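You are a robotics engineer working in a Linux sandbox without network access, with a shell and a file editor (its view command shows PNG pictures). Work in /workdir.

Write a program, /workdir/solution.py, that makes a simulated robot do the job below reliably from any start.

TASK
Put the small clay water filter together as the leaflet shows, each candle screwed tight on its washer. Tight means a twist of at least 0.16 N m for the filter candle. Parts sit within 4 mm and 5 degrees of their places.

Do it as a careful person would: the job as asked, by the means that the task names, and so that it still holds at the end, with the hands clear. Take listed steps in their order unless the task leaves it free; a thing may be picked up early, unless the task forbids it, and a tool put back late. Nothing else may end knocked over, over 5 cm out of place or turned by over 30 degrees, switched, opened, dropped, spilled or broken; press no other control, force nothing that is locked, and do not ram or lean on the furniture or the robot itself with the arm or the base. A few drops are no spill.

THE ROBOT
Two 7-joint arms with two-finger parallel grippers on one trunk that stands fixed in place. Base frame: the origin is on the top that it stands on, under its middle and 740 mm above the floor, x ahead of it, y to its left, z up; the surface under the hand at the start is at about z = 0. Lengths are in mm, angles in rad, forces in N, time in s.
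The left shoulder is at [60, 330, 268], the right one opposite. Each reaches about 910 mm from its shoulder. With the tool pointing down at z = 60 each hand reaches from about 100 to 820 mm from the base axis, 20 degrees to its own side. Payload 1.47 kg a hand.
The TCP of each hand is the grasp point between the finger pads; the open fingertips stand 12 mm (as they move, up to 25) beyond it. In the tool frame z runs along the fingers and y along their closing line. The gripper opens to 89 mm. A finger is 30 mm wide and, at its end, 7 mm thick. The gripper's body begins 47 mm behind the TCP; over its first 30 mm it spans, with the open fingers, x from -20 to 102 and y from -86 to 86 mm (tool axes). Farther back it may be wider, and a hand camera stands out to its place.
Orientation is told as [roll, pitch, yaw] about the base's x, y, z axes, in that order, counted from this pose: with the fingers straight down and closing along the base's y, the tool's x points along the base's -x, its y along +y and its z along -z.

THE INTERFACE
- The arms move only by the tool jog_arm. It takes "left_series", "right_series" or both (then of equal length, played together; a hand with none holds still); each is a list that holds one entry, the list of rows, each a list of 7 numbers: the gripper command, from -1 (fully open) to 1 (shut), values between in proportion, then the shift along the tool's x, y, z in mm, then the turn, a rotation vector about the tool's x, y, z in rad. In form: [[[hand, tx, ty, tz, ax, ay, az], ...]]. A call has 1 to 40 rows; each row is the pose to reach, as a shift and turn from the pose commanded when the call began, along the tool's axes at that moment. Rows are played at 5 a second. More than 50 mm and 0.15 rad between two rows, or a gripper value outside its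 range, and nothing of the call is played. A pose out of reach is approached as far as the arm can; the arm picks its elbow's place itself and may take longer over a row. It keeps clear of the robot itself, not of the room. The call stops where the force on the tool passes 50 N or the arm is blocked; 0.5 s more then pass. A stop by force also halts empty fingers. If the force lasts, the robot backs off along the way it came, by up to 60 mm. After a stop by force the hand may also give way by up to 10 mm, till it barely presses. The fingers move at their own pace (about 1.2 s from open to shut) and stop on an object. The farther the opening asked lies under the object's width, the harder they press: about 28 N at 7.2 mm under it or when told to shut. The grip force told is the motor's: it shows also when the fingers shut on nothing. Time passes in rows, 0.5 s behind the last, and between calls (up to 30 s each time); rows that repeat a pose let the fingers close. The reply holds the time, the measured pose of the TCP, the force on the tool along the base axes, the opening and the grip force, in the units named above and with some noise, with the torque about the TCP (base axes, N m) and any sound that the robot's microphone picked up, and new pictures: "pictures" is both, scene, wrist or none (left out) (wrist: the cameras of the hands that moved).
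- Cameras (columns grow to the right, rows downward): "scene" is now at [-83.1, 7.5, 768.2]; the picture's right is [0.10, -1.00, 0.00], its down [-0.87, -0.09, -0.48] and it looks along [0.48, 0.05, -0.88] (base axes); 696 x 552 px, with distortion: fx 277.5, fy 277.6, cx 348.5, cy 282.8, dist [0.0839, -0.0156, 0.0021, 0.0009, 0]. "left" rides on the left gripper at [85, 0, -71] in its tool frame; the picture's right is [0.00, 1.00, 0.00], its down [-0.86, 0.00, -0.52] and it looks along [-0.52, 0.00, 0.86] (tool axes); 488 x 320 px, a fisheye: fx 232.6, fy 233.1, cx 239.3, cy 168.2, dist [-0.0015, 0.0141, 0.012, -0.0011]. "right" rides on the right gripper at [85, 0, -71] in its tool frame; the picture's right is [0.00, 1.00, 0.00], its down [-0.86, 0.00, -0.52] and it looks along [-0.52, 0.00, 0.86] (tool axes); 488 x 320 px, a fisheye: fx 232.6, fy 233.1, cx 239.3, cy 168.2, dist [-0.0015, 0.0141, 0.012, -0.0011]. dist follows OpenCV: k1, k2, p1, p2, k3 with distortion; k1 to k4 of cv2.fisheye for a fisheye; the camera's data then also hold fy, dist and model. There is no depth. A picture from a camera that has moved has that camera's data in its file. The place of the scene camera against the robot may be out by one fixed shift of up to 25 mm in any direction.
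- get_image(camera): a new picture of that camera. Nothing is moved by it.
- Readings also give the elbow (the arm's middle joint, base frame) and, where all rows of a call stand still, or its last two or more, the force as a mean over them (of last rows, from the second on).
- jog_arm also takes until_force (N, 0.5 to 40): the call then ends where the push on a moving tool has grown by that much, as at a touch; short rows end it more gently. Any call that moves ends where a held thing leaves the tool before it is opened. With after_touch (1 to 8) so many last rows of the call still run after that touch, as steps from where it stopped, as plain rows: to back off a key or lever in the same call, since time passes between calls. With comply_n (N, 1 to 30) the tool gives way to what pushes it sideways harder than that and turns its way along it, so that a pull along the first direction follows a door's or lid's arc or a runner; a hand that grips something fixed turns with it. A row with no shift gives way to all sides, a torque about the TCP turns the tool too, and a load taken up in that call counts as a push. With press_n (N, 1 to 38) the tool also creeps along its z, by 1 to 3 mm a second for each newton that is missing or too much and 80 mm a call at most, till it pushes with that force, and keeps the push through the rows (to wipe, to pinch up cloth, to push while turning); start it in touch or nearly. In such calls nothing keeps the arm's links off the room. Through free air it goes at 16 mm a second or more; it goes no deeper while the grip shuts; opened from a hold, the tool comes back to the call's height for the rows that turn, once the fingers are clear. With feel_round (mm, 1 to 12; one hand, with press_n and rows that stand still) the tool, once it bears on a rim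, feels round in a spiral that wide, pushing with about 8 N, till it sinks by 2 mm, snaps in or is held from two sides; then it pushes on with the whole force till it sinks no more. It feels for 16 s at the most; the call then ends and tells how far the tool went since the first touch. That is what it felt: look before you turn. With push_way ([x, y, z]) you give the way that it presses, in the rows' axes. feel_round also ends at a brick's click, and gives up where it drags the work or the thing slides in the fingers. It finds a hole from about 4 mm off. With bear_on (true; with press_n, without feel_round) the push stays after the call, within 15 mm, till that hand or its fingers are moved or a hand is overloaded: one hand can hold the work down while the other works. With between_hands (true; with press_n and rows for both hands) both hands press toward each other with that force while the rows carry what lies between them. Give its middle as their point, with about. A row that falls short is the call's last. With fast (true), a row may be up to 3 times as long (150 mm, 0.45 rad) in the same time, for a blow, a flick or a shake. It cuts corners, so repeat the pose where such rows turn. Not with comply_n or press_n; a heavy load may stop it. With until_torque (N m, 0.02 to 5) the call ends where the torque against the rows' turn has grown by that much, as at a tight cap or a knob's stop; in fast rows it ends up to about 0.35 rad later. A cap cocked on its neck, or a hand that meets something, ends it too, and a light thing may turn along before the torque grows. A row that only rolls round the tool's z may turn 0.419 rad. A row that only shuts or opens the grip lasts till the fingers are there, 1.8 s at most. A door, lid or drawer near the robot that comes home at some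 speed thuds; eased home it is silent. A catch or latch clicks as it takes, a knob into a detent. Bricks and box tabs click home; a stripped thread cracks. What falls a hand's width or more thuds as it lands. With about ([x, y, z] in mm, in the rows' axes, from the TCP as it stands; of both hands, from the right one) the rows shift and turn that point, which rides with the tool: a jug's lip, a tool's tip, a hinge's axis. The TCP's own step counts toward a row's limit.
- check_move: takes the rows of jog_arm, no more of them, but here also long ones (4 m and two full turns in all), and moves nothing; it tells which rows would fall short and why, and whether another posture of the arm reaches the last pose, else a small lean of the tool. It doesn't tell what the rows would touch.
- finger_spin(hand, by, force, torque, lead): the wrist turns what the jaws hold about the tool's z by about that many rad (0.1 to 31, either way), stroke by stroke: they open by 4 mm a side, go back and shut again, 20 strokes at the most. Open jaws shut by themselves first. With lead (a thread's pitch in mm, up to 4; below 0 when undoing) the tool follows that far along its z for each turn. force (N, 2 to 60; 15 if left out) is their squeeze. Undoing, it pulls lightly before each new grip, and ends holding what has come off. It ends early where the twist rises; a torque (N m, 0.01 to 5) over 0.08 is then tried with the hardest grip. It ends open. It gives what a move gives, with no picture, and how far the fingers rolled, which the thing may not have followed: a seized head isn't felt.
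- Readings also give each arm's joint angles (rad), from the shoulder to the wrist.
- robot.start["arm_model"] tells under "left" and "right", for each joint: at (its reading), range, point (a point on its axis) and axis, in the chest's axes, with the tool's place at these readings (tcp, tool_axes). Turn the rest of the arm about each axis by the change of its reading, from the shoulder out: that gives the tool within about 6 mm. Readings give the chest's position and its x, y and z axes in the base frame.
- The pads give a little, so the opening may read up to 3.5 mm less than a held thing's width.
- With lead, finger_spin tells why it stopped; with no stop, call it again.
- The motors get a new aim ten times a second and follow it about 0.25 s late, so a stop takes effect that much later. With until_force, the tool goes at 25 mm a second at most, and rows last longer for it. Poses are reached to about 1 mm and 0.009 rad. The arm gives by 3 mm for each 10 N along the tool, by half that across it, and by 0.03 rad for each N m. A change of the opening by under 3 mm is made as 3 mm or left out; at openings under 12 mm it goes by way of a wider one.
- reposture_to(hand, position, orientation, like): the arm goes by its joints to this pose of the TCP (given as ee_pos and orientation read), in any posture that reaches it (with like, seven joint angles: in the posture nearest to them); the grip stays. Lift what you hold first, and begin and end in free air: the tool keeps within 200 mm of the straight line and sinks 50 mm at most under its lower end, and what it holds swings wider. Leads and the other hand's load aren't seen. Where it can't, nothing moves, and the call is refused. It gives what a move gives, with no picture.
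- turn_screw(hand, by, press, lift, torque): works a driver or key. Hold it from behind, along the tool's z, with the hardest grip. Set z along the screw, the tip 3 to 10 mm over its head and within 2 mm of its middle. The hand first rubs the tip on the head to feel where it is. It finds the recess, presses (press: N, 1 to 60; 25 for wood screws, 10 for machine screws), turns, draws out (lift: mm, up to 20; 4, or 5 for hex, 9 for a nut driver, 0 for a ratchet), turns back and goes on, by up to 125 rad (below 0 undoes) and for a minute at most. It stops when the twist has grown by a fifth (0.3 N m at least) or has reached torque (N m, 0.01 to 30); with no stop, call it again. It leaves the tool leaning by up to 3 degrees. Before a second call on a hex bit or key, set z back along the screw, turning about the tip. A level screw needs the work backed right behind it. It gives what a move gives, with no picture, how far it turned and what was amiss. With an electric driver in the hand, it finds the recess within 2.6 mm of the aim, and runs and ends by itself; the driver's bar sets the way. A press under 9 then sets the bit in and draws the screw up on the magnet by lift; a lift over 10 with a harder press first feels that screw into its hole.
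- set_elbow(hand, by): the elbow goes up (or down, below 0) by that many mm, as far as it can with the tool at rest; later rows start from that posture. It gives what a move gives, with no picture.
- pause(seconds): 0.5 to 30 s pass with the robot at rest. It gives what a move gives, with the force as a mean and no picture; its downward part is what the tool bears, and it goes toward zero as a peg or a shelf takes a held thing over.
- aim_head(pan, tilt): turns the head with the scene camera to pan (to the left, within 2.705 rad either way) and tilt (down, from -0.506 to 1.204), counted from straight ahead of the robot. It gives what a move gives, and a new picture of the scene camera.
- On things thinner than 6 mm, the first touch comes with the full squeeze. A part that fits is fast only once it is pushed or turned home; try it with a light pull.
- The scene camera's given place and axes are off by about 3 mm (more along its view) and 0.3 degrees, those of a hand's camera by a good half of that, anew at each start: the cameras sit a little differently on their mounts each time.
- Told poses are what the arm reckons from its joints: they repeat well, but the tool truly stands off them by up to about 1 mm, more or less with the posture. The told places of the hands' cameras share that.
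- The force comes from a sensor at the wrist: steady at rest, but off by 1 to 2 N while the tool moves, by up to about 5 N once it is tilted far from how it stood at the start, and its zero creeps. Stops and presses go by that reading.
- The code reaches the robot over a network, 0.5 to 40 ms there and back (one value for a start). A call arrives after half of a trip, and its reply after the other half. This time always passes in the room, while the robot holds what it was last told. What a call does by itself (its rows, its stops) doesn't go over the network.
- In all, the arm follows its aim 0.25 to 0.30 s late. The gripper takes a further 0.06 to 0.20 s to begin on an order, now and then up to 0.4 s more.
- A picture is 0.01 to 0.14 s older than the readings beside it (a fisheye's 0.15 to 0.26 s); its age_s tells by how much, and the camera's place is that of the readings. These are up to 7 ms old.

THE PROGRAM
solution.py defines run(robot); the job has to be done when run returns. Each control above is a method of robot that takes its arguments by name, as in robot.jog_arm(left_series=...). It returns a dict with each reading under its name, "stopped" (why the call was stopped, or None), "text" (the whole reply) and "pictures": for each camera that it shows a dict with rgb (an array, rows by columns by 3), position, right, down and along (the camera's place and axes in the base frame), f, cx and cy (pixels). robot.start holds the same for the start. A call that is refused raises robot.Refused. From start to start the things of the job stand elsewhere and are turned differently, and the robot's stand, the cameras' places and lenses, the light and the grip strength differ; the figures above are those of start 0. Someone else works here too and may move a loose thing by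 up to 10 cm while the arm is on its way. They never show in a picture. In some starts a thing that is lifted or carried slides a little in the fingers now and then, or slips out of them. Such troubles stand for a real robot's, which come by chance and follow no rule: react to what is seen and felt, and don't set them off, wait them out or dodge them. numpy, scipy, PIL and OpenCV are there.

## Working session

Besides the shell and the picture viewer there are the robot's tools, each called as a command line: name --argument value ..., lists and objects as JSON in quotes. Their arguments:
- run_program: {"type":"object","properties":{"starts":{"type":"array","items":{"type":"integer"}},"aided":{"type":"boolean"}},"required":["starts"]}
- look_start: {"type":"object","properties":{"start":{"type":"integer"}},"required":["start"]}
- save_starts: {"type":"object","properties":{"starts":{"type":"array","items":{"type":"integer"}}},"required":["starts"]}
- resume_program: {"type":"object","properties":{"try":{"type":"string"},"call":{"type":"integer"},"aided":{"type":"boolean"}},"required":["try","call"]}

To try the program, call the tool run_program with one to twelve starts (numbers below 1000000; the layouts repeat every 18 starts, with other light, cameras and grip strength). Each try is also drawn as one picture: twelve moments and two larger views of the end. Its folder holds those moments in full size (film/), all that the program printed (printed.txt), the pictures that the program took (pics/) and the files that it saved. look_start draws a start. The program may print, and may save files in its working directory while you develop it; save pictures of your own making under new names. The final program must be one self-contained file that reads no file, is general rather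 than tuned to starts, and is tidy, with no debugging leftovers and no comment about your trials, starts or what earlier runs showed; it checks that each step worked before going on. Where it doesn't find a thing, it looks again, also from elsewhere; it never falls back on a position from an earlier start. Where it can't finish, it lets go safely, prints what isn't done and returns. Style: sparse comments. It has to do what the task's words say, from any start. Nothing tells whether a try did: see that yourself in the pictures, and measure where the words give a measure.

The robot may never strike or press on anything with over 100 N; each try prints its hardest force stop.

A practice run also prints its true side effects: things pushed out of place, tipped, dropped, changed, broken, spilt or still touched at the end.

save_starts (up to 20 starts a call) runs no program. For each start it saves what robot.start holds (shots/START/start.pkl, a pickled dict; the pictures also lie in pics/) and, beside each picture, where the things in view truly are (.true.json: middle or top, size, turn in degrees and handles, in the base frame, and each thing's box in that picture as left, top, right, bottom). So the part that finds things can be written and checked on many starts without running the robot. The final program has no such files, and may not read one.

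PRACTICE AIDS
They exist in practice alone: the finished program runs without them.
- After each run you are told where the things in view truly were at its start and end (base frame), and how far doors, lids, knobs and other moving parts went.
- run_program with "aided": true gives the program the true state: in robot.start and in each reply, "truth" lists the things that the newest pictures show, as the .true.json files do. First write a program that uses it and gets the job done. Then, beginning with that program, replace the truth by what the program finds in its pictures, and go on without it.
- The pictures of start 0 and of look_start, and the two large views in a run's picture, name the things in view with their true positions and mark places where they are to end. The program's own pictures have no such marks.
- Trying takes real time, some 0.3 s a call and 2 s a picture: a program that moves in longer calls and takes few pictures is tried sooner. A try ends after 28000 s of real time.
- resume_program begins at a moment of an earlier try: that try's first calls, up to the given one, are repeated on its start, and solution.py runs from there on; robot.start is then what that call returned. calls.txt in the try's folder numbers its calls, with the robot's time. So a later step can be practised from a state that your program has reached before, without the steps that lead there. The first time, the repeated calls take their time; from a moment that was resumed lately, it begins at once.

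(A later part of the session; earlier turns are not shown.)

```bash
cd /workdir && wc -l src/*.py dev/harness.py && cat build.sh && cat src/e_steps.py
```

```text
  362 src/a_geometry.py
  418 src/b_vision.py
  292 src/c_motion.py
  426 src/d_cell.py
  368 src/e_steps.py
  112 dev/harness.py
 1978 total
#!/bin/bash
# usage: build.sh final | build.sh [LAST [RUN STEP]]
cd /workdir
cat src/a_geometry.py src/b_vision.py src/c_motion.py src/d_cell.py src/e_steps.py > solution.py
if [ "$1" != final ]; then
  if [ -n "$2" ]; then R="('$2',$3)"; else R=None; fi
  printf "\nLAST=${1:-99}; RESUME=$R\n" >> solution.py; cat dev/harness.py >> solution.py
fi
python -m py_compile solution.py && python -m pyflakes solution.py 2>/dev/null | head


# ---------------------------------------------------------------- the leaflet's steps

PITCH, TIGHT = 2.0, 0.3
PLATE_SEAT, WASHER_SQUASHED, RING_THICK = 137.0, 3.5, 5.0


class Job(Cell):

    def attempt(self, step, tries=12):
        for failures in range(1, tries):
            try:
                return step()
            except Failed as failure:
                print(f"{failure}; trying again")
                self.recover(failure, failures)
        return step()

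    def recover(self, failure, failures):
        for arm in self.arms:
            with contextlib.suppress(Failed):
                self.check_grip(arm)
            if arm.room(arm.q)[0] < 15:
                with contextlib.suppress(Failed):
                    arm.rise(0)
            if arm.held and (isinstance(failure, (Askew, Blocked)) or failures % 4 == 0):
                with contextlib.suppress(Failed):
                    self.set_aside(arm)
        if isinstance(failure, Lost) and failure.thing in self.loose(failure.thing.kind) and failure.thing.kind != "lower pot":
            self.things.remove(failure.thing)

    def fetch(self, kind, suits=lambda arm, thing: True):
        """Takes a loose thing of the kind, unless one is in a hand already; returns the arm."""
        for arm in self.arms:
            if arm.held and arm.held.kind == kind:
                return arm
            if arm.held:
                self.set_aside(arm)
        if not self.loose(kind):
            self.hunt([kind])
        return self.pick_any(sorted(self.loose(kind), key=lambda thing: norm(thing.p - self.the("lower pot").p)), suits)

    def pick_any(self, things, suits=lambda arm, thing: True):
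        """Takes the first of the things that a hand can get at, with a hand that suits it if it can; returns the arm."""
        choices = [(arm, thing) for thing in things for arm in self.arms if arm.distance(thing) < 880]
        choices.sort(key=lambda pair: (not suits(*pair), pair[0].distance(pair[1]) > pair[0].other.distance(pair[1])))
        for arm, thing in choices:
            with contextlib.suppress(Blocked):
                self.pick(self.use(arm), thing)
                return arm
        raise Failed(f"no hand can get at the {things[0].kind}")

    def inspect(self, arm, thing):
        """Two slanting views of a thing from different sides."""
        views = [self.picture(arm, thing, 40)]
        return views + [self.picture(arm, thing, 40, views)]

    def secure_candles(self):
        """Candles that lie on the board's very edge may roll off, so they are moved farther in."""
        for _ in range(8):
            for arm in self.arms:
                if arm.held:
                    self.set_aside(arm)
            risky = [c for c in self.loose("candle") if c.tilt > 25 and c.middle[2] > 31 and self.board.inset(c.middle) < 18]
            if risky:
                self.pick_any(sorted(risky, key=lambda candle: self.board.inset(candle.middle)))
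            elif self.lacks(["candle"]):
                self.hunt(["candle"])
            else:
                return
        raise Failed("the candles won't stay on the board")

    # ---- plate

    def place_plate(self):
        arm = self.fetch("plate")
        plate, pot = arm.held, self.the("lower pot")
        self.observe(arm, pot)
        seat = Thing("plate", flat(pot.middle) + UP * (BOARD_TOP + PLATE_SEAT))
        self.hover(arm, [seat], 45, spins=bearing(-self.tap) + PLATE_LEAD + fan(3))
        self.check_load(arm)
        self.align(arm, seat, 14)
        if not self.lower(arm, seat, 3.5):
            arm.shift(UP * 20)
            raise Failed("the plate doesn't go into the pot's mouth")
        self.let_go(arm)
        self.shift(plate, Thing("plate", flat(plate.p) + UP * seat.p[2], turn(UP * bearing(plate.R[:, 0]))))
        if not self.measure(plate, self.inspect(arm, plate), loosely=True):
            raise Failed("the plate isn't on the pot")
        if plate.tilt > 2 or norm(plate.p - seat.p) > 5:
            raise Failed("the plate sits askew")
        self.shift(plate, Thing("plate", flat(plate.p) + UP * seat.p[2], turn(UP * bearing(plate.R[:, 0]))))
        self.mounted.append(plate)

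    def sight_stud(self, arm, stud):
        """Measures the plate with this stud in sight; returns the views."""
        plate, views = self.the("plate"), []
        for _ in range(3):
            top = plate.studs[stud] + UP
            views.append(arm.view(top + 6 * heading(fan(4)), 170, 10, views, self.occluders(plate)))
            if self.measure(plate, views[-1:]) and stud in self.studs_seen:
                return views[-1:]
        self.observe(arm, plate)
        raise Failed("can't see the stud")

    # ---- washers

    def place_washer(self, stud):
        arm = self.fetch("washer")
        washer, plate = arm.held, self.the("plate")
        views = self.sight_stud(arm, stud)
        self.hover(arm, [Thing("washer", plate.studs[stud] - UP * STUD_LENGTH)], 55)
        self.measure(plate, views + [self.check_load(arm)])
        seat = Thing("washer", plate.studs[stud] - UP * STUD_LENGTH)
        if not any(height < 9 for height in self.pecks(arm, seat, STUD_LENGTH + 3)):
            raise Askew("the washer doesn't go onto its stud")
        self.let_go(arm)
        if not self.washer_lies(arm, washer, seat):
            self.tamp(arm, seat)
            if not self.washer_lies(arm, washer, seat):
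                raise Failed("the washer doesn't lie round its stud")
        self.mounted.append(washer)

    def washer_lies(self, arm, washer, seat):
        self.shift(washer, seat)
        seen = self.measure(washer, [arm.look(), self.picture(arm, washer)], loosely=True)
        return seen and washer.tilt < 6 and norm(washer.p - seat.p) < 3

    def tamp(self, arm, seat):
        """Pushes a washer that hangs on its stud down, with a fingertip on either side of the stud."""
        opening = 20
        arm.set_opening(opening)
        p, R = np.tile(seat.at(seat.height + fingertip(opening)), (12, 1)), down(fan(12)[:, None])
        i, q = arm.approach(p, R, np.zeros(12), UP * 45, opening)
        arm.travel(q)
        arm.line(p[i], R[i], step=2, until_force=3)
        arm.rise(45)

    def pecks(self, arm, seat, length):
        """Lowers the load onto a stud of that length again and again, a little aside each time; yields where it bears."""
        self.align(arm, seat, length)
        p, R = arm.aim
        for aside in [np.zeros(3), *1.3 * heading(fan(6)), *2.4 * heading(fan(12) + 0.25)]:
            if aside.any():
                arm.play([(flat(arm.aim[0]) + UP * p[2], R)] + [(p + aside, R)] * 2)
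            self.lower(arm, seat, 0, forces=[1.5])
            yield arm.carried.p[2] - seat.p[2]
        arm.shift(UP * 30)

    # ---- candles

    def fetch_candle(self, stud):
        """Gets a candle, held by its white end, into a hand that reaches over the stud; returns that arm."""
        over = self.the("plate").studs[stud] + UP * 190
        able = [arm for arm in self.arms if len(arm.chain.postures(np.tile(over, (4, 1)), down(fan(4)[:, None]))[0])]
        for _ in range(4):
            arm = self.fetch("candle", lambda a, candle: (a.other if candle.tilt > 25 else a) in able and a.distance(candle) < 620)
            slant, height = degrees_between(arm.load.axis, -UP), (UP * 11 - arm.load.p) @ arm.load.axis
            if slant < 12 and arm in able:
                return arm
            if passable(height, slant) and arm.other in able:
                return self.hand_over(arm)
            self.set_aside(arm)
        raise Failed("can't get a candle into the right grip")

    def mount_candle(self, stud):
        arm, plate = self.fetch_candle(stud), self.the("plate")
        candle, views = arm.held, self.sight_stud(arm, stud)
        seat = Thing("candle", plate.studs[stud] - UP * STUD_ENTRY)
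        self.hover(arm, [seat], 105, q_cost=lambda q: np.abs(arm.roll_room(1, q) - 5))
        self.measure(plate, views + [self.check_load(arm)])
        if degrees_between(arm.load.axis, -UP) > 5:
            raise Askew("the candle has slid in the fingers")
        seat = Thing("candle", plate.studs[stud] - UP * STUD_ENTRY)
        weight = arm.weight()
        if not any(height < 1 or self.threaded(arm, weight) for height in self.pecks(arm, seat, STUD_ENTRY + 9)):
            raise Askew("the candle doesn't go onto its stud")
        self.screw(arm)
        self.anchor, self.screwer = arm.carried.p, arm
        self.let_go(arm, 50)
        self.shift(candle, Thing("candle", plate.studs[stud] - UP * (STUD_LENGTH - WASHER_SQUASHED)))
        self.mounted.append(candle)

    @staticmethod
    def threaded(arm, weight):
        """Whether the candle has caught its thread: a light pull then takes up the plate's weight too."""
        arm.shift(UP * 2.5, step=1)
        caught = arm.weight() > weight + 0.6
        if caught:
            arm.shift(-UP * 2.5, step=1)
        return caught

    def screw(self, arm):
        """Turns the held candle in, stroke by stroke, and tightens it against the wrist's torque reading."""
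        candle, turned, slack = arm.held, 0.0, arm.twisting()
        while turned < 40:
            if arm.roll_room(1) < 0.7:
                self.regrip(arm)
            before, slow = arm.pose[1], turned > 16
            stroke = min(arm.roll_room(1), 2.3 if slow else max(16.1 - turned, 0.5))
            free = arm.twist(stroke, arm.carried.p, PITCH, 0.06 if slow else 0.145, until_torque=0.08)
            turned += stroke if free else wrap(bearing(before[:, 0]) - bearing(arm.pose[1][:, 0]) - stroke / 2) + stroke / 2
            self.check_grip(arm)
            if not free:
                break
        for _ in range(25):
            if arm.roll_room(1) < 0.1:
                self.regrip(arm)
            if arm.twisting() - slack > TIGHT:
                return
            arm.twist(0.035, arm.carried.p, PITCH, 0.035)
        raise Failed(f"the {candle.kind} doesn't tighten")

    def regrip(self, arm):
        candle = arm.carried
        arm.set_opening(GRIPS["candle"].release)
        arm.line(flat(candle.p) + UP * arm.aim[0][2], down(bearing(-arm.aim[1][:, 0])), settle=0)
        arm.twist(-arm.roll_room(-1), arm.aim[0], 0, 0.4)
        arm.trim(np.zeros(3), candle.p)
        arm.set_opening(0)
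        arm.hold(arm.held, Thing("candle", flat(arm.pose[0]) + UP * candle.p[2]))

    def centre_plate(self):
        """Tightening shifts and turns the plate; the last candle serves as a handle to bring it back."""
        arm, plate, pot, handle = self.use(self.screwer), self.the("plate"), self.the("lower pot"), self.mounted[-1]
        for tries_left in (2, 1, 0):
            views = self.inspect(arm, plate)
            if not (self.measure(plate, views) and self.measure(pot, views)):
                self.observe(arm, plate)
                raise Failed("can't make out how the plate sits")
            lag = bearing(self.anchor - plate.p) - bearing(handle.p - plate.p)
            self.shift(plate, Thing("plate", plate.p, turn(UP * lag) @ plate.R))
            # It is turned clockwise only, the way that keeps the candle tight.
            excess = max(0.0, (bearing(plate.R[:, 0]) - bearing(-self.tap) + 0.06) % (2 * np.pi / 3) - 0.06)
            if norm(flat(pot.p - plate.p)) < 1 and excess < 0.05 or not tries_left:
                return
            goal = Thing("plate", flat(pot.p) + UP * plate.p[2], turn(-UP * excess) @ plate.R)
            p, R, cost = axial_grasps(handle, self.board)
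            i, q = arm.approach(p, R, cost, UP * 55, GRIPS["candle"].release, lambda q: np.abs(arm.roll_room(1, q) - 4))
            arm.travel(q)
            if not arm.line(p[i], R[i], step=5, until_force=4):
                raise Failed("the hand met something on its way to the candle")
            arm.set_opening(0)
            (p, R), poses = arm.aim, []
            for k in np.linspace(0, 1, 4 + int(excess / 0.04))[1:]:
                spin = turn(-UP * excess * k)
                poses.append((plate.p + (goal.p - plate.p) * k + spin @ (p - plate.p), spin @ R))
            arm.play(poses + poses[-1:])
            self.shift(plate, goal)
            self.anchor = arm.pose[0]
            arm.set_opening(GRIPS["candle"].release)
            arm.rise(50)

    # ---- sealing ring

    def place_ring(self):
        arm = self.fetch("ring")
        ring, plate = arm.held, self.the("plate")
        views = self.observe(arm, plate)
        # The fingers don't fit between the candles and the rim, so the ring is let go just over the rim.
        for drop in range(22, 50, 3):
            with contextlib.suppress(Blocked):
                self.hover(arm, [Thing("ring", plate.at(PLATE_FLOOR + drop))], 115 - drop, spins=fan(72))
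                break
        else:
            raise Blocked("no room for the ring")
        self.check_load(arm)
        self.align(arm, Thing("ring", plate.at(PLATE_FLOOR)), drop + 2)
        self.measure(plate, views + [self.check_load(arm)])
        self.align(arm, Thing("ring", plate.at(PLATE_FLOOR)), drop, 0.35)
        self.let_go(arm)
        for _ in range(4):
            self.find_ring(arm, ring)
            if ring.tilt < 2.5 and norm(ring.p - plate.at(PLATE_FLOOR)) < 3.5:
                self.mounted.append(ring)
                return
            self.nudge_ring(arm, ring)
        raise Failed("the ring doesn't lie on the plate's floor")

    def find_ring(self, arm, ring):
        plate = self.the("plate")
        self.shift(ring, Thing("ring", plate.at(PLATE_FLOOR)))
        views = [self.picture(arm, ring, 25)]
        views.append(self.picture(arm, ring, 25, views))
        trials = [Thing("ring", plate.at(PLATE_FLOOR + 9), turn(0.115 * way)) for way in heading(fan(6))]
        trials = [ring.copy()] + trials + [Thing("ring", plate.at(plate.height))]
        best = 0.0, None
        for trial in trials:
            best = max(best, (fit(trial, views, near(trial, 10, 6, 4), self.occluders(ring)), trial), key=lambda pair: pair[0])
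            if best[0] > 0.85:
                break
        if best[0] < 0.4:
            raise Failed("the ring isn't in the plate")
        self.shift(ring, best[1])

    def nudge_ring(self, arm, ring):
        """Pushes the side of the ring that hangs on the rim inward, with the edge of the shut fingers."""
        plate = self.the("plate")
        out = unit(flat(-ring.axis if ring.tilt > 2.5 else ring.p - plate.p))
        start = plate.at(plate.height + 1.5 + fingertip(0)) + out * (plate.radius + 15 + 6)
        arm.set_opening(0)
        arm.travel(arm.approach(start[None], down(bearing(-out))[None], np.zeros(1), UP * 60, 0)[1])
        if arm.line(start, down(bearing(-out)), step=5, until_force=4):
            arm.shift(-out * (plate.radius + 6 - ring.radius + 0.5), step=1, until_force=3)
        arm.shift(out * 5)
        arm.rise(50)

    # ---- upper pot and lid

    def stack(self, kind, base, height, rise, entry):
        """Sets a thing of the kind on the base, whose rim stands entry over the seat."""
        arm = self.fetch(kind)
        thing = arm.held
        self.observe(arm, base)
        seat = Thing(kind, base.at(height))
        self.hover(arm, [seat], rise)
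        self.check_load(arm)
        if rise > entry + 40:
            self.align(arm, seat, rise - 5)
            self.align(arm, seat, entry + 8)
            self.check_load(arm)
        self.align(arm, seat, entry + 4)
        if not self.lower(arm, seat, 3.5, forces=(4, 4), beyond=5):
            arm.shift(UP * 25)
            raise Failed(f"the {kind} doesn't go home")
        self.let_go(arm)
        self.shift(thing, seat)
        if not self.measure(thing, self.inspect(arm, thing), loosely=True):
            raise Failed(f"the {kind} isn't in its place")
        if thing.tilt > 3 or norm(thing.p - seat.p) > 4:
            raise Failed(f"the {kind} sits askew")
        self.shift(thing, Thing(kind, flat(thing.p) + UP * seat.p[2]))
        self.mounted.append(thing)

    def place_upper_pot(self):
        plate = self.the("plate")
        self.stack("upper pot", plate, PLATE_FLOOR + RING_THICK, 112, plate.height - PLATE_FLOOR - RING_THICK)

    def place_lid(self):
        pot = self.the("upper pot")
        self.stack("lid", pot, pot.height - LID_SPIGOT, 45, LID_SPIGOT)

    def withdraw(self):
        for arm in self.arms:
            with contextlib.suppress(Failed):
                if arm.held:
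                    self.set_aside(arm)
            with contextlib.suppress(Failed):
                arm.park()


def run(robot):
    job = Job(robot)
    steps = [("finding the parts", job.survey), ("securing the candles", job.secure_candles), ("the plate", job.place_plate)]
    steps += [(f"washer {stud + 1}", functools.partial(job.place_washer, stud)) for stud in range(3)]
    steps += [(f"candle {stud + 1}", functools.partial(job.mount_candle, stud)) for stud in range(3)]
    steps += [("centring the plate", job.centre_plate), ("the sealing ring", job.place_ring),
              ("the upper pot", job.place_upper_pot), ("the lid", job.place_lid)]
    for done, (_, step) in enumerate(steps):
        try:
            job.attempt(step)
        except Failed as failure:
            print(f"Stopped: {failure}. Not done: {', '.join(name for name, _ in steps[done:])}.")
            break
    else:
        print("The filter is put together.")
    job.withdraw()
```

```bash
cd /workdir && cat src/d_cell.py
```

```text
# ---------------------------------------------------------------- finding, taking and putting down

COUNTS = {"lower pot": 1, "upper pot": 1, "lid": 1, "plate": 1, "ring": 1, "washer": 3, "candle": 3}
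RACK_TOP = 19.0

Grip = collections.namedtuple("Grip", "radius height lean opening squeeze width release")
GRIPS = {
    "plate": Grip(82.0, 39.5, 0.0, 28, 0, 4.5, 24),
    "washer": Grip(0.0, 22.0, 0.0, 48, 31, 33.5, 46),
    "candle": Grip(0.0, 80.0, 0.0, 57, 0, 44, 56),
    "ring": Grip(73.8, 23.5, 0.0, 32, 4, 11.5, 22),
    "upper pot": Grip(78.6, 110.0, 0.16, 40, 0, 9.5, 26),
    "lid": Grip(0.0, 52.0, 0.0, 56, 0, 31.5, 50),
}


def axial_grasps(thing, board):
    """Grasps along a thing's axis, round its middle or across its wall: TCP positions, tool axes and costs."""
    grip, frame = GRIPS[thing.kind], swing(UP, thing.axis) if thing.tilt > 3 else np.eye(3)
    sways = (0, 0.18, -0.18, 0.35, -0.35) if thing.kind == "washer" else (0,)
    around, flip, sway = np.transpose(list(itertools.product(fan(24), (-1, 1) if grip.radius else (1,), sways)))
    out, lift = heading(around + bearing(board.axes[0])), grip.height - thing.height / 2
    square = frame @ turn(np.cross(out, UP) * grip.lean) @ turn((bearing(out) + flip * np.pi / 2)[:, None] * UP) @ FINGERS_DOWN
    R = square @ turn(sway[:, None] * [0, 1, 0])
    p = thing.middle + (out * grip.radius + UP * lift) @ frame.T + lift * (square - R)[:, :, 2] + 20 * sway[:, None] * R[:, :, 0]
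    # The washers' slat and the ring's sticks run along the board.
    beside_rack = {"washer": np.cos(around), "ring": np.sin(2 * around)}.get(thing.kind, 0 * around)
    return p, R, 12 * np.abs(beside_rack) + 3 * np.abs(sway)


def candle_grasps(candle):
    """Grasps across a candle; the cheap ones are near its blue end and leave the white end to the other hand."""
    tilt, yaw, flip, height = np.transpose(list(itertools.product(np.radians(np.arange(0.1, 50, 6.2)), fan(24), (1, -1), (30, 45, 62))))
    z = heading(yaw + bearing(candle.axis)) * np.sin(tilt)[:, None] - UP * np.cos(tilt)[:, None]
    y = unit(np.cross(z, candle.axis)) * flip[:, None]
    x, slant = np.cross(y, z), degrees_between(z, -candle.axis)
    height = np.clip(height, np.interp(slant, [0, 35, 70], [69, 55, 25]), np.interp(slant, [110, 145, 180], [66, 35, 22]))
    # The fingertips go this far past the candle's axis without touching what it lies on.
    past = np.minimum(12.4, (20 - 35.5 * np.abs(y[:, 2]) - 15 * np.abs(x[:, 2])) / -z[:, 2])
    p = candle.p + height[:, None] * candle.axis + (past - fingertip(44))[:, None] * z
    cost = np.degrees(tilt) / 15 + 6 * np.abs(y[:, 2]) + 0.5 * (x @ candle.axis < 0)
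    cost += np.where(passable(height, slant), np.maximum(0, 85 - slant) / 10, 7)
    keep = past > 4
    return p[keep], np.stack([x, y, z], -1)[keep], cost[keep]


def passable(height, slant):
    """Whether a candle gripped at that height, that many degrees off its axis, leaves room for the other hand."""
    return (height < 37) & (slant > 68)


def resting(kind, spot):
    """The ways that such a thing can rest with its middle over the spot."""
    upright = Thing(kind, spot)
    if kind != "candle":
        return [upright]
    lying = [Thing(kind, spot + UP * upright.radius - way * upright.height / 2, swing(UP, way)) for way in heading(fan(12))]
    return [upright, Thing(kind, spot + UP * upright.height, FINGERS_DOWN)] + lying


def pinch(thing, pose):
    """The middle of where the pads bear on a held thing."""
    grip = GRIPS[thing.kind]
    return pose[0] + pose[1][:, 2] * (fingertip(grip.width) + grip.height - thing.height) / 2


def in_jaws(expected, pose):
    """A prior for a held thing: it may sag and pivot between the pads, but hardly moves otherwise."""
    spot, closing = pinch(expected, pose), pose[1][:, 1]
    local, axis = expected.R.T @ (spot - expected.p), expected.axis.copy()
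    ways = np.array([unit(np.cross(closing, UP)), closing, UP])
    play, tilt = ([0.6, 1, 2], 0.09) if expected.kind == "washer" else ([1.2, 1, 4], 0.03)

    def prior(thing):
        return np.r_[ways @ (thing.p + thing.R @ local - spot) / play, (thing.axis - axis) / tilt]
    return prior


class Cell:
    """The robot, what it knows of the things before it, and how it takes and puts down any of them."""

    def __init__(self, robot):
        self.robot, self.reply = robot, robot.start
        self.board = self.leaflet = self.tap = self.anchor = self.screwer = None
        self.things, self.mounted, self.studs_seen, self.snags = [], [], [], []
        self.arms = [Arm(self, hand) for hand in HANDS]

    def the(self, kind):
        return next(t for t in self.things if t.kind == kind)

    def loose(self, kind):
        return [t for t in self.things if t.kind == kind and t not in self.mounted]

    def standing(self):
        """Everything that isn't in a hand."""
        found = [t for t in self.things if all(t is not arm.held for arm in self.arms)]
        if self.tap is not None:
            pot = self.the("lower pot")
            found.append(Balls([pot.p + self.tap * r + UP * h for r, h in ((100, 45), (122, 45), (122, 66), (140, 70))], 20))
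        return found + [self.leaflet] * bool(self.leaflet)

    def obstacles(self):
        return self.standing() + [self.board] * bool(self.board)

    def occluders(self, thing):
        return [o for o in self.standing() if o is not thing] + [a.carried for a in self.arms if a.held not in (None, thing)]

    def use(self, arm):
        arm.other.park()
        return arm

    # ---- looking

    def area(self, centre=None, radius=800):
        def cells(step):
            spots = grid(self.board.centre if centre is None else centre, radius, step)
            return spots[self.board.inset(spots) > -260]
        return cells

    def levels(self, kind):
        return [RACK_TOP - 2] if kind in ("washer", "ring") else [0.0, BOARD_TOP] if kind == "candle" else [BOARD_TOP]

    def sweep(self, stations, distance=430):
        """Pictures of these places on and round the board, each by the nearer arm."""
        views = []
        for arm in self.arms[::-1]:
            for spot in stations:
                if norm(arm.chain.shoulder - spot) < 60 + min(norm(a.chain.shoulder - spot) for a in self.arms):
                    with contextlib.suppress(Blocked):
                        views.append(self.use(arm).view(spot + 60 * heading(fan(4)), distance))
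        return views

    def find_missing(self, views, kinds, area=None):
        for kind in kinds:
            missing = COUNTS[kind] - sum(t.kind == kind for t in self.things)
            if missing:
                known = self.standing() + [arm.chain.pedestal for arm in self.arms]
                self.things += detect(kind, missing, views, area or self.area(), self.levels(kind), known)

    def lacks(self, kinds):
        return [kind for kind in kinds if sum(t.kind == kind for t in self.things) < COUNTS[kind]]

    def hunt(self, kinds):
        """Looks all over the board and round it till nothing of these kinds is missing."""
        for across, distance in ((0, 430), (-170, 340), (170, 340), (-280, 400), (280, 400)):
            if self.lacks(kinds):
                stations = [self.board.point(along, across) for along in range(-440, 600, 200)]
                self.find_missing(self.sweep(stations, distance), kinds)
        if self.lacks(kinds):
            raise Failed(f"can't find the {self.lacks(kinds)[0]}")

    def survey(self):
        for arm in self.arms:
            arm.park()
        views = [View(self.robot.get_image(camera="scene")["pictures"]["scene"])]
        for pan in (0.5, -0.5, None):
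            self.board = find_board(views)
            if self.board or pan is None:
                break
            views.append(View(self.robot.aim_head(pan=pan, tilt=1.0)["pictures"]["scene"]))
        if not self.board:
            raise Failed("can't find the board")
        self.leaflet = find_leaflet(views, self.board)
        views = self.sweep([self.board.point(along, 0) for along in (-330, -110, 110, 330, 520)])
        self.board = find_board(views) or self.board
        self.leaflet = find_leaflet(views, self.board) or self.leaflet
        large = ["lower pot", "upper pot", "lid", "plate"]
        self.find_missing(views, large)
        self.hunt(large)
        self.tap = find_tap(self.the("lower pot"), views)
        for arm in self.arms[::-1]:
            thing = max(self.the("plate"), self.the("lid"), key=lambda t: t.p[1] * arm.chain.shoulder[1])
            self.observe(self.use(arm), thing)
            self.calibrate(arm, thing, self.board.level(thing.p))
        for thing in self.things:
            self.measure(thing, [v for v in views if norm(v.camera()[0] - thing.middle) < 560], loosely=True)
        self.find_missing(views, COUNTS)
        for thing in self.things:
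            self.settle(thing)

    def settle(self, thing):
        """Takes a thing that seems to rest nearly flat on the table, the board or its rack to do so exactly."""
        levels = np.array([self.board.level(thing.middle)] + [RACK_TOP] * (thing.kind in ("washer", "ring")))
        lying = abs(thing.axis[2]) < 0.7
        axis = unit(flat(thing.axis)) if lying else UP * np.sign(thing.axis[2])
        errors = thing.middle[2] - levels - (thing.radius if lying else thing.height / 2)
        error = errors[np.abs(errors).argmin()]
        if abs(error) < 4 and degrees_between(axis, thing.axis) < (2.5 if lying else 5):
            thing.p, thing.R = thing.middle - UP * error - axis * thing.height / 2, swing(thing.axis, axis) @ thing.R

    def calibrate(self, arm, thing, level):
        """Finds how the hand's camera truly sits, from pictures all round a thing that lies flat at that level."""
        facing, before = bearing(thing.p - arm.chain.shoulder) + np.pi, arm.mount
        views = [arm.view(thing.skin(), distance, slant, (), self.occluders(thing), facing + way + np.array([-0.25, 0, 0.25]))
                 for way, distance, slant in ((2.3, 200, 25), (0.8, 300, 15), (-0.8, 200, 25), (-2.3, 300, 15))]
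        trial = Thing(thing.kind, flat(thing.p) + UP * level, turn(UP * bearing(thing.R[:, 0])))
        prior = near(trial, 30, 0.5, 0.3)
        if self.match(trial, thing, views, prior, calibrate=True) < 0.75:
            arm.mount = before
            raise Failed(f"can't check the {arm.hand} camera on the {thing.kind}")
        self.shift(thing, trial)

    def match(self, trial, thing, views, prior, calibrate=False):
        """Fits a copy of the thing to the views."""
        occluders = self.occluders(thing)
        if thing.kind != "plate":
            return fit(trial, views, prior, occluders, (16, 9, 5, 3, 2), calibrate=calibrate)
        free = [i for i, stud in enumerate(thing.studs) if all(t.gap(stud) > 0 for t in self.mounted if t.kind == "candle")]
        quality, self.studs_seen = fit_plate(trial, views, prior, occluders, free, calibrate)
        return quality

    def measure(self, thing, views, loosely=False):
        """Updates the thing from the views; tells whether they show it about where it was."""
        trial = thing.copy()
        prior = near(thing, 30, 6, 5 if thing.kind == "candle" else 3) if loosely else near(thing, 30, 0.7, 0.4)
        if not views or self.match(trial, thing, views, prior) < 0.6 or likeness(trial, views, self.occluders(thing)) < 0.4:
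            return False
        if thing in self.mounted:
            trial = Thing(thing.kind, flat(trial.middle) + UP * thing.p[2], turn(UP * bearing(trial.R[:, 0])))
        self.shift(thing, trial)
        return True

    def confirm(self, thing, views):
        return self.measure(thing, views) or self.measure(thing, views, loosely=True)

    def shift(self, thing, to):
        """Takes note of a thing's new pose; what is mounted on the plate goes with it."""
        for rider in self.mounted if thing.kind == "plate" else ():
            if rider.radius < 30:
                moved = rider.seen_from((thing.p, thing.R)).carried_to((to.p, to.R))
                rider.p, rider.R = moved.p, moved.R
        thing.p, thing.R = to.p.copy(), to.R.copy()

    def picture(self, arm, thing, slant=0.0, unlike=()):
        return arm.view(thing.skin(), 165 + 1.1 * thing.radius, slant, unlike, self.occluders(thing))

    def observe(self, arm, thing):
        """Looks at the thing, and for it if it isn't where it was; returns the views that show it."""
        views = [self.picture(arm, thing)]
        if self.confirm(thing, views):
            return views
        views = [arm.view(thing.middle + 90 * heading(fan(6)), 340)]
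        views.append(arm.view(thing.middle + 90 * heading(fan(6)), 340, 20, views))
        levels = {*self.levels(thing.kind), self.board.level(thing.p), 0.0}
        if self.mounted:
            levels.add(self.the("plate").at(PLATE_FLOOR)[2])
        for found in detect(thing.kind, 1, views, self.area(thing.middle, 220), levels, self.occluders(thing)):
            self.shift(thing, found)
            views = [self.picture(arm, thing)]
            if self.measure(thing, views, loosely=True):
                self.settle(thing)
                return views
        raise Lost(thing)

    def check_load(self, arm, needed=True):
        """Measures how the thing lies in the hand; returns the view."""
        view, thing = arm.look(), arm.held
        self.check_grip(arm)
        pivot, R = pinch(thing, arm.pose), arm.pose[1]
        taken = arm.taken.carried_to(arm.pose).seen_from((pivot, R))
        slides = [(0, 0, 0), (0, 8, 0), (0, 0, 0.25), (0, 0, -0.25), (8, 0, 0), (-8, 0, 0), (0, 15, 0), (0, 0, 0.55), (0, 0, -0.55)]
        best = 0.0, None
        for x, z, pitch in slides:
            trial = taken.carried_to((pivot + R @ [x, 0, z], R @ turn([0, pitch, 0])))
            quality = fit(trial, [view], in_jaws(trial, arm.pose), self.occluders(thing), (14, 8, 5, 3, 2))
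            if quality > best[0] + 0.15:
                best = quality, trial
            if best[0] > 0.6:
                break
        if best[0] > 0.45:
            arm.load = best[1].seen_from(arm.pose)
        elif needed:
            raise Askew(f"can't make out the {thing.kind} in the hand")
        return view

    def check_grip(self, arm):
        if arm.held and not arm.grips(GRIPS[arm.held.kind].width):
            thing, below = arm.held, flat(arm.carried.middle)
            self.shift(thing, Thing(thing.kind, below + UP * self.board.level(below)))
            arm.hold(None)
            raise Failed(f"the {thing.kind} slipped out of the hand")

    # ---- handling

    def plan_grasp(self, arm, thing):
        """The best free grasp, and the posture to approach it from."""
        across = thing.kind == "candle" and thing.tilt > 25
        if thing.tilt > 40 and not across:
            raise Failed(f"the {thing.kind} has fallen over")
        p, R, cost = candle_grasps(thing) if across else axial_grasps(thing, self.board)
        i, q = arm.approach(p, R, cost, -75 * R[:, :, 2], GRIPS[thing.kind].opening)
        return p[i], R[i], q

    def pick(self, arm, thing):
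        grip = GRIPS[thing.kind]
        self.plan_grasp(arm, thing)
        arm.set_opening(grip.opening)
        views = self.observe(arm, thing)
        for _ in range(3):
            p, R, q = self.plan_grasp(arm, thing)
            arm.travel(q)
            planned = thing.copy()
            views.append(arm.look())
            if not self.confirm(thing, views):
                views = self.observe(arm, thing)
            elif norm(thing.middle - planned.middle) < 5 and degrees_between(thing.axis, planned.axis) < 5:
                break
        else:
            raise Failed(f"the {thing.kind} won't stay put")
        self.settle(thing)
        correction = swing(planned.axis, thing.axis)
        p, R = thing.middle + correction @ (p - planned.middle), correction @ R
        arm.line(p - 45 * R[:, 2], R, settle=0)
        self.grasp(arm, thing, p, R)
        arm.hold(thing)
        arm.rise()
        self.check_grip(arm)

    def grasp(self, arm, thing, p, R):
        """Goes the last way to the thing and shuts on it."""
        grip = GRIPS[thing.kind]
        if not arm.line(p, R, step=5, until_force=4):
            short = norm(arm.pose[0] - p)
            arm.shift(-R[:, 2] * (1.5 if short < 5 else 50))
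            if short >= 5:
                raise Failed(f"the hand met something on its way to the {thing.kind}")
        arm.set_opening(grip.squeeze)
        if not arm.grips(grip.width) or arm.width > grip.width + 3.5:
            arm.set_opening(grip.opening)
            arm.shift(-50 * R[:, 2])
            raise Failed(f"the grasp missed the {thing.kind}")

    def hand_over(self, giver):
        """Passes a candle to the other hand, which takes it by its white end; returns that arm."""
        taker, candle, wide = self.use(giver).other, giver.held, 66
        axis = unit(UP + unit(taker.chain.shoulder - giver.chain.shoulder))
        spots = [Thing("candle", (x, y, 270), swing(UP, axis)) for x in (360, 440) for y in (-40, 40)]
        p, R, _ = self.holding(giver, spots, fan(24))
        giver.go(p, R, degrees_between(R[:, :, 2], -UP) / 10)
        self.check_load(giver, needed=False)
        taker.set_opening(wide)
        p, R, cost = axial_grasps(giver.carried, self.board)
        i, q = taker.approach(p, R, cost + 2 * (1 - np.abs(R[:, :, 1] @ giver.pose[1][:, 1])), -60 * R[:, :, 2], wide)
        taker.travel(q)
        self.grasp(taker, candle, p[i], R[i])
        taker.hold(candle, giver.carried)
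        giver.hold(None)
        giver.set_opening(wide)
        giver.shift(-60 * giver.aim[1][:, 2], step=15)
        self.check_grip(taker)
        return self.use(taker)

    @staticmethod
    def holding(arm, seats, spins):
        """The tool poses that put the load in each of the seats, turned about its axis by each of the spins."""
        index = np.repeat(np.arange(len(seats)), len(spins))
        R = np.vstack([seat.R @ turn(spins[:, None] * UP) @ arm.load.R.T for seat in seats])
        return np.array([seat.p for seat in seats])[index] - R @ arm.load.p, R, index

    def hover(self, arm, seats, rise, spins=fan(24), cost=0.0, q_cost=None):
        """Carries the load to that high over the best of the seats, ready to go down; returns that seat."""
        p, R, index = self.holding(arm, seats, spins)
        lean = degrees_between(R[:, :, 2], -UP)
        keep = np.flatnonzero(lean < lean.min() + 25)
        cost = np.broadcast_to(cost, len(seats))[index] + lean / 15
        i, q = arm.approach(p[keep] + UP * 3, R[keep], cost[keep], UP * (rise - 3), GRIPS[arm.load.kind].release, q_cost)
        arm.travel(q)
        return seats[index[keep[i]]]

    def align(self, arm, seat, height, tolerance=0.6):
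        """Holds the load that high over the seat, with their axes alike."""
        R = swing(arm.carried.axis, seat.axis) @ arm.pose[1]
        if not arm.line(seat.p + UP * height - R @ arm.load.p, R, step=5, until_force=5):
            arm.shift(UP * 10)
            raise Failed(f"the {seat.kind} met something on its way down")
        arm.trim(arm.load.p, seat.p, tolerance)

    def lower(self, arm, seat, enough, forces=(3, 3), beyond=3.0):
        """Lowers the load till it bears; tells whether it is then less than enough over the seat."""
        for force in forces:
            arm.shift(UP * (seat.p[2] - beyond - arm.carried.p[2]), step=1 if force < 3 else 2, until_force=force)
            self.check_grip(arm)
            if arm.carried.p[2] - seat.p[2] < enough:
                return True
        return False

    def let_go(self, arm, back=45):
        thing = arm.held
        self.shift(thing, arm.carried)
        arm.hold(None)
        arm.set_opening(GRIPS[thing.kind].release)
        arm.shift(-back * arm.aim[1][:, 2], step=15)
        if arm.room(arm.q)[0] < 15:
            arm.rise(0)

    def set_aside(self, arm):
        """Puts the load down on a free part of the board."""
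        thing = arm.held
        reach = max(thing.radius, thing.height / 2)
        spots = grid(self.board.centre, 460, 15) + UP * BOARD_TOP
        gap, far = self.elbow_room(spots) - reach, [norm(flat(spots - a.chain.shoulder), axis=1) for a in self.arms]
        cost = np.maximum(0, 50 - gap) / 10 + np.maximum(0, np.abs(np.subtract(far, 430)) - 120).sum(0) / 40
        cost += np.maximum(0, 70 - self.board.inset(spots)) / 20
        best = peaks(spots, np.where((gap > 8) & (self.board.inset(spots) > reach), 100 - cost, 0), 40, 12)
        if not best:
            raise Blocked(f"no room to put the {thing.kind} down")
        seats, costs = zip(*[(seat, cost[i]) for i in best for seat in resting(thing.kind, spots[i])])
        seat = self.hover(arm, seats, 60, cost=costs)
        self.snags.append(seat.middle * [1, 1, 0] + UP * BOARD_TOP)
        self.check_load(arm, needed=False)
        self.align(arm, seat, 10, 3)
        if not self.lower(arm, seat, 6, beyond=12):
            arm.shift(UP * 20)
            raise Failed(f"the {thing.kind} came down on something")
        self.snags.pop()
        self.let_go(arm, 60)
        self.settle(thing)

    def elbow_room(self, spots):
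        """How far places on the board are from other things, and from the room that a hand needs at a washer."""
        gaps = [o.gap(spots + UP * h) for o in self.standing() for h in (10, 50, 90)]
        gaps += [norm(flat(spots - t.p), axis=-1) - (50 if t.kind == "washer" else t.radius)
                 for t in self.standing() if isinstance(t, Thing)]
        return np.min(gaps + [norm(spots - snag, axis=-1) for snag in self.snags], 0)
```

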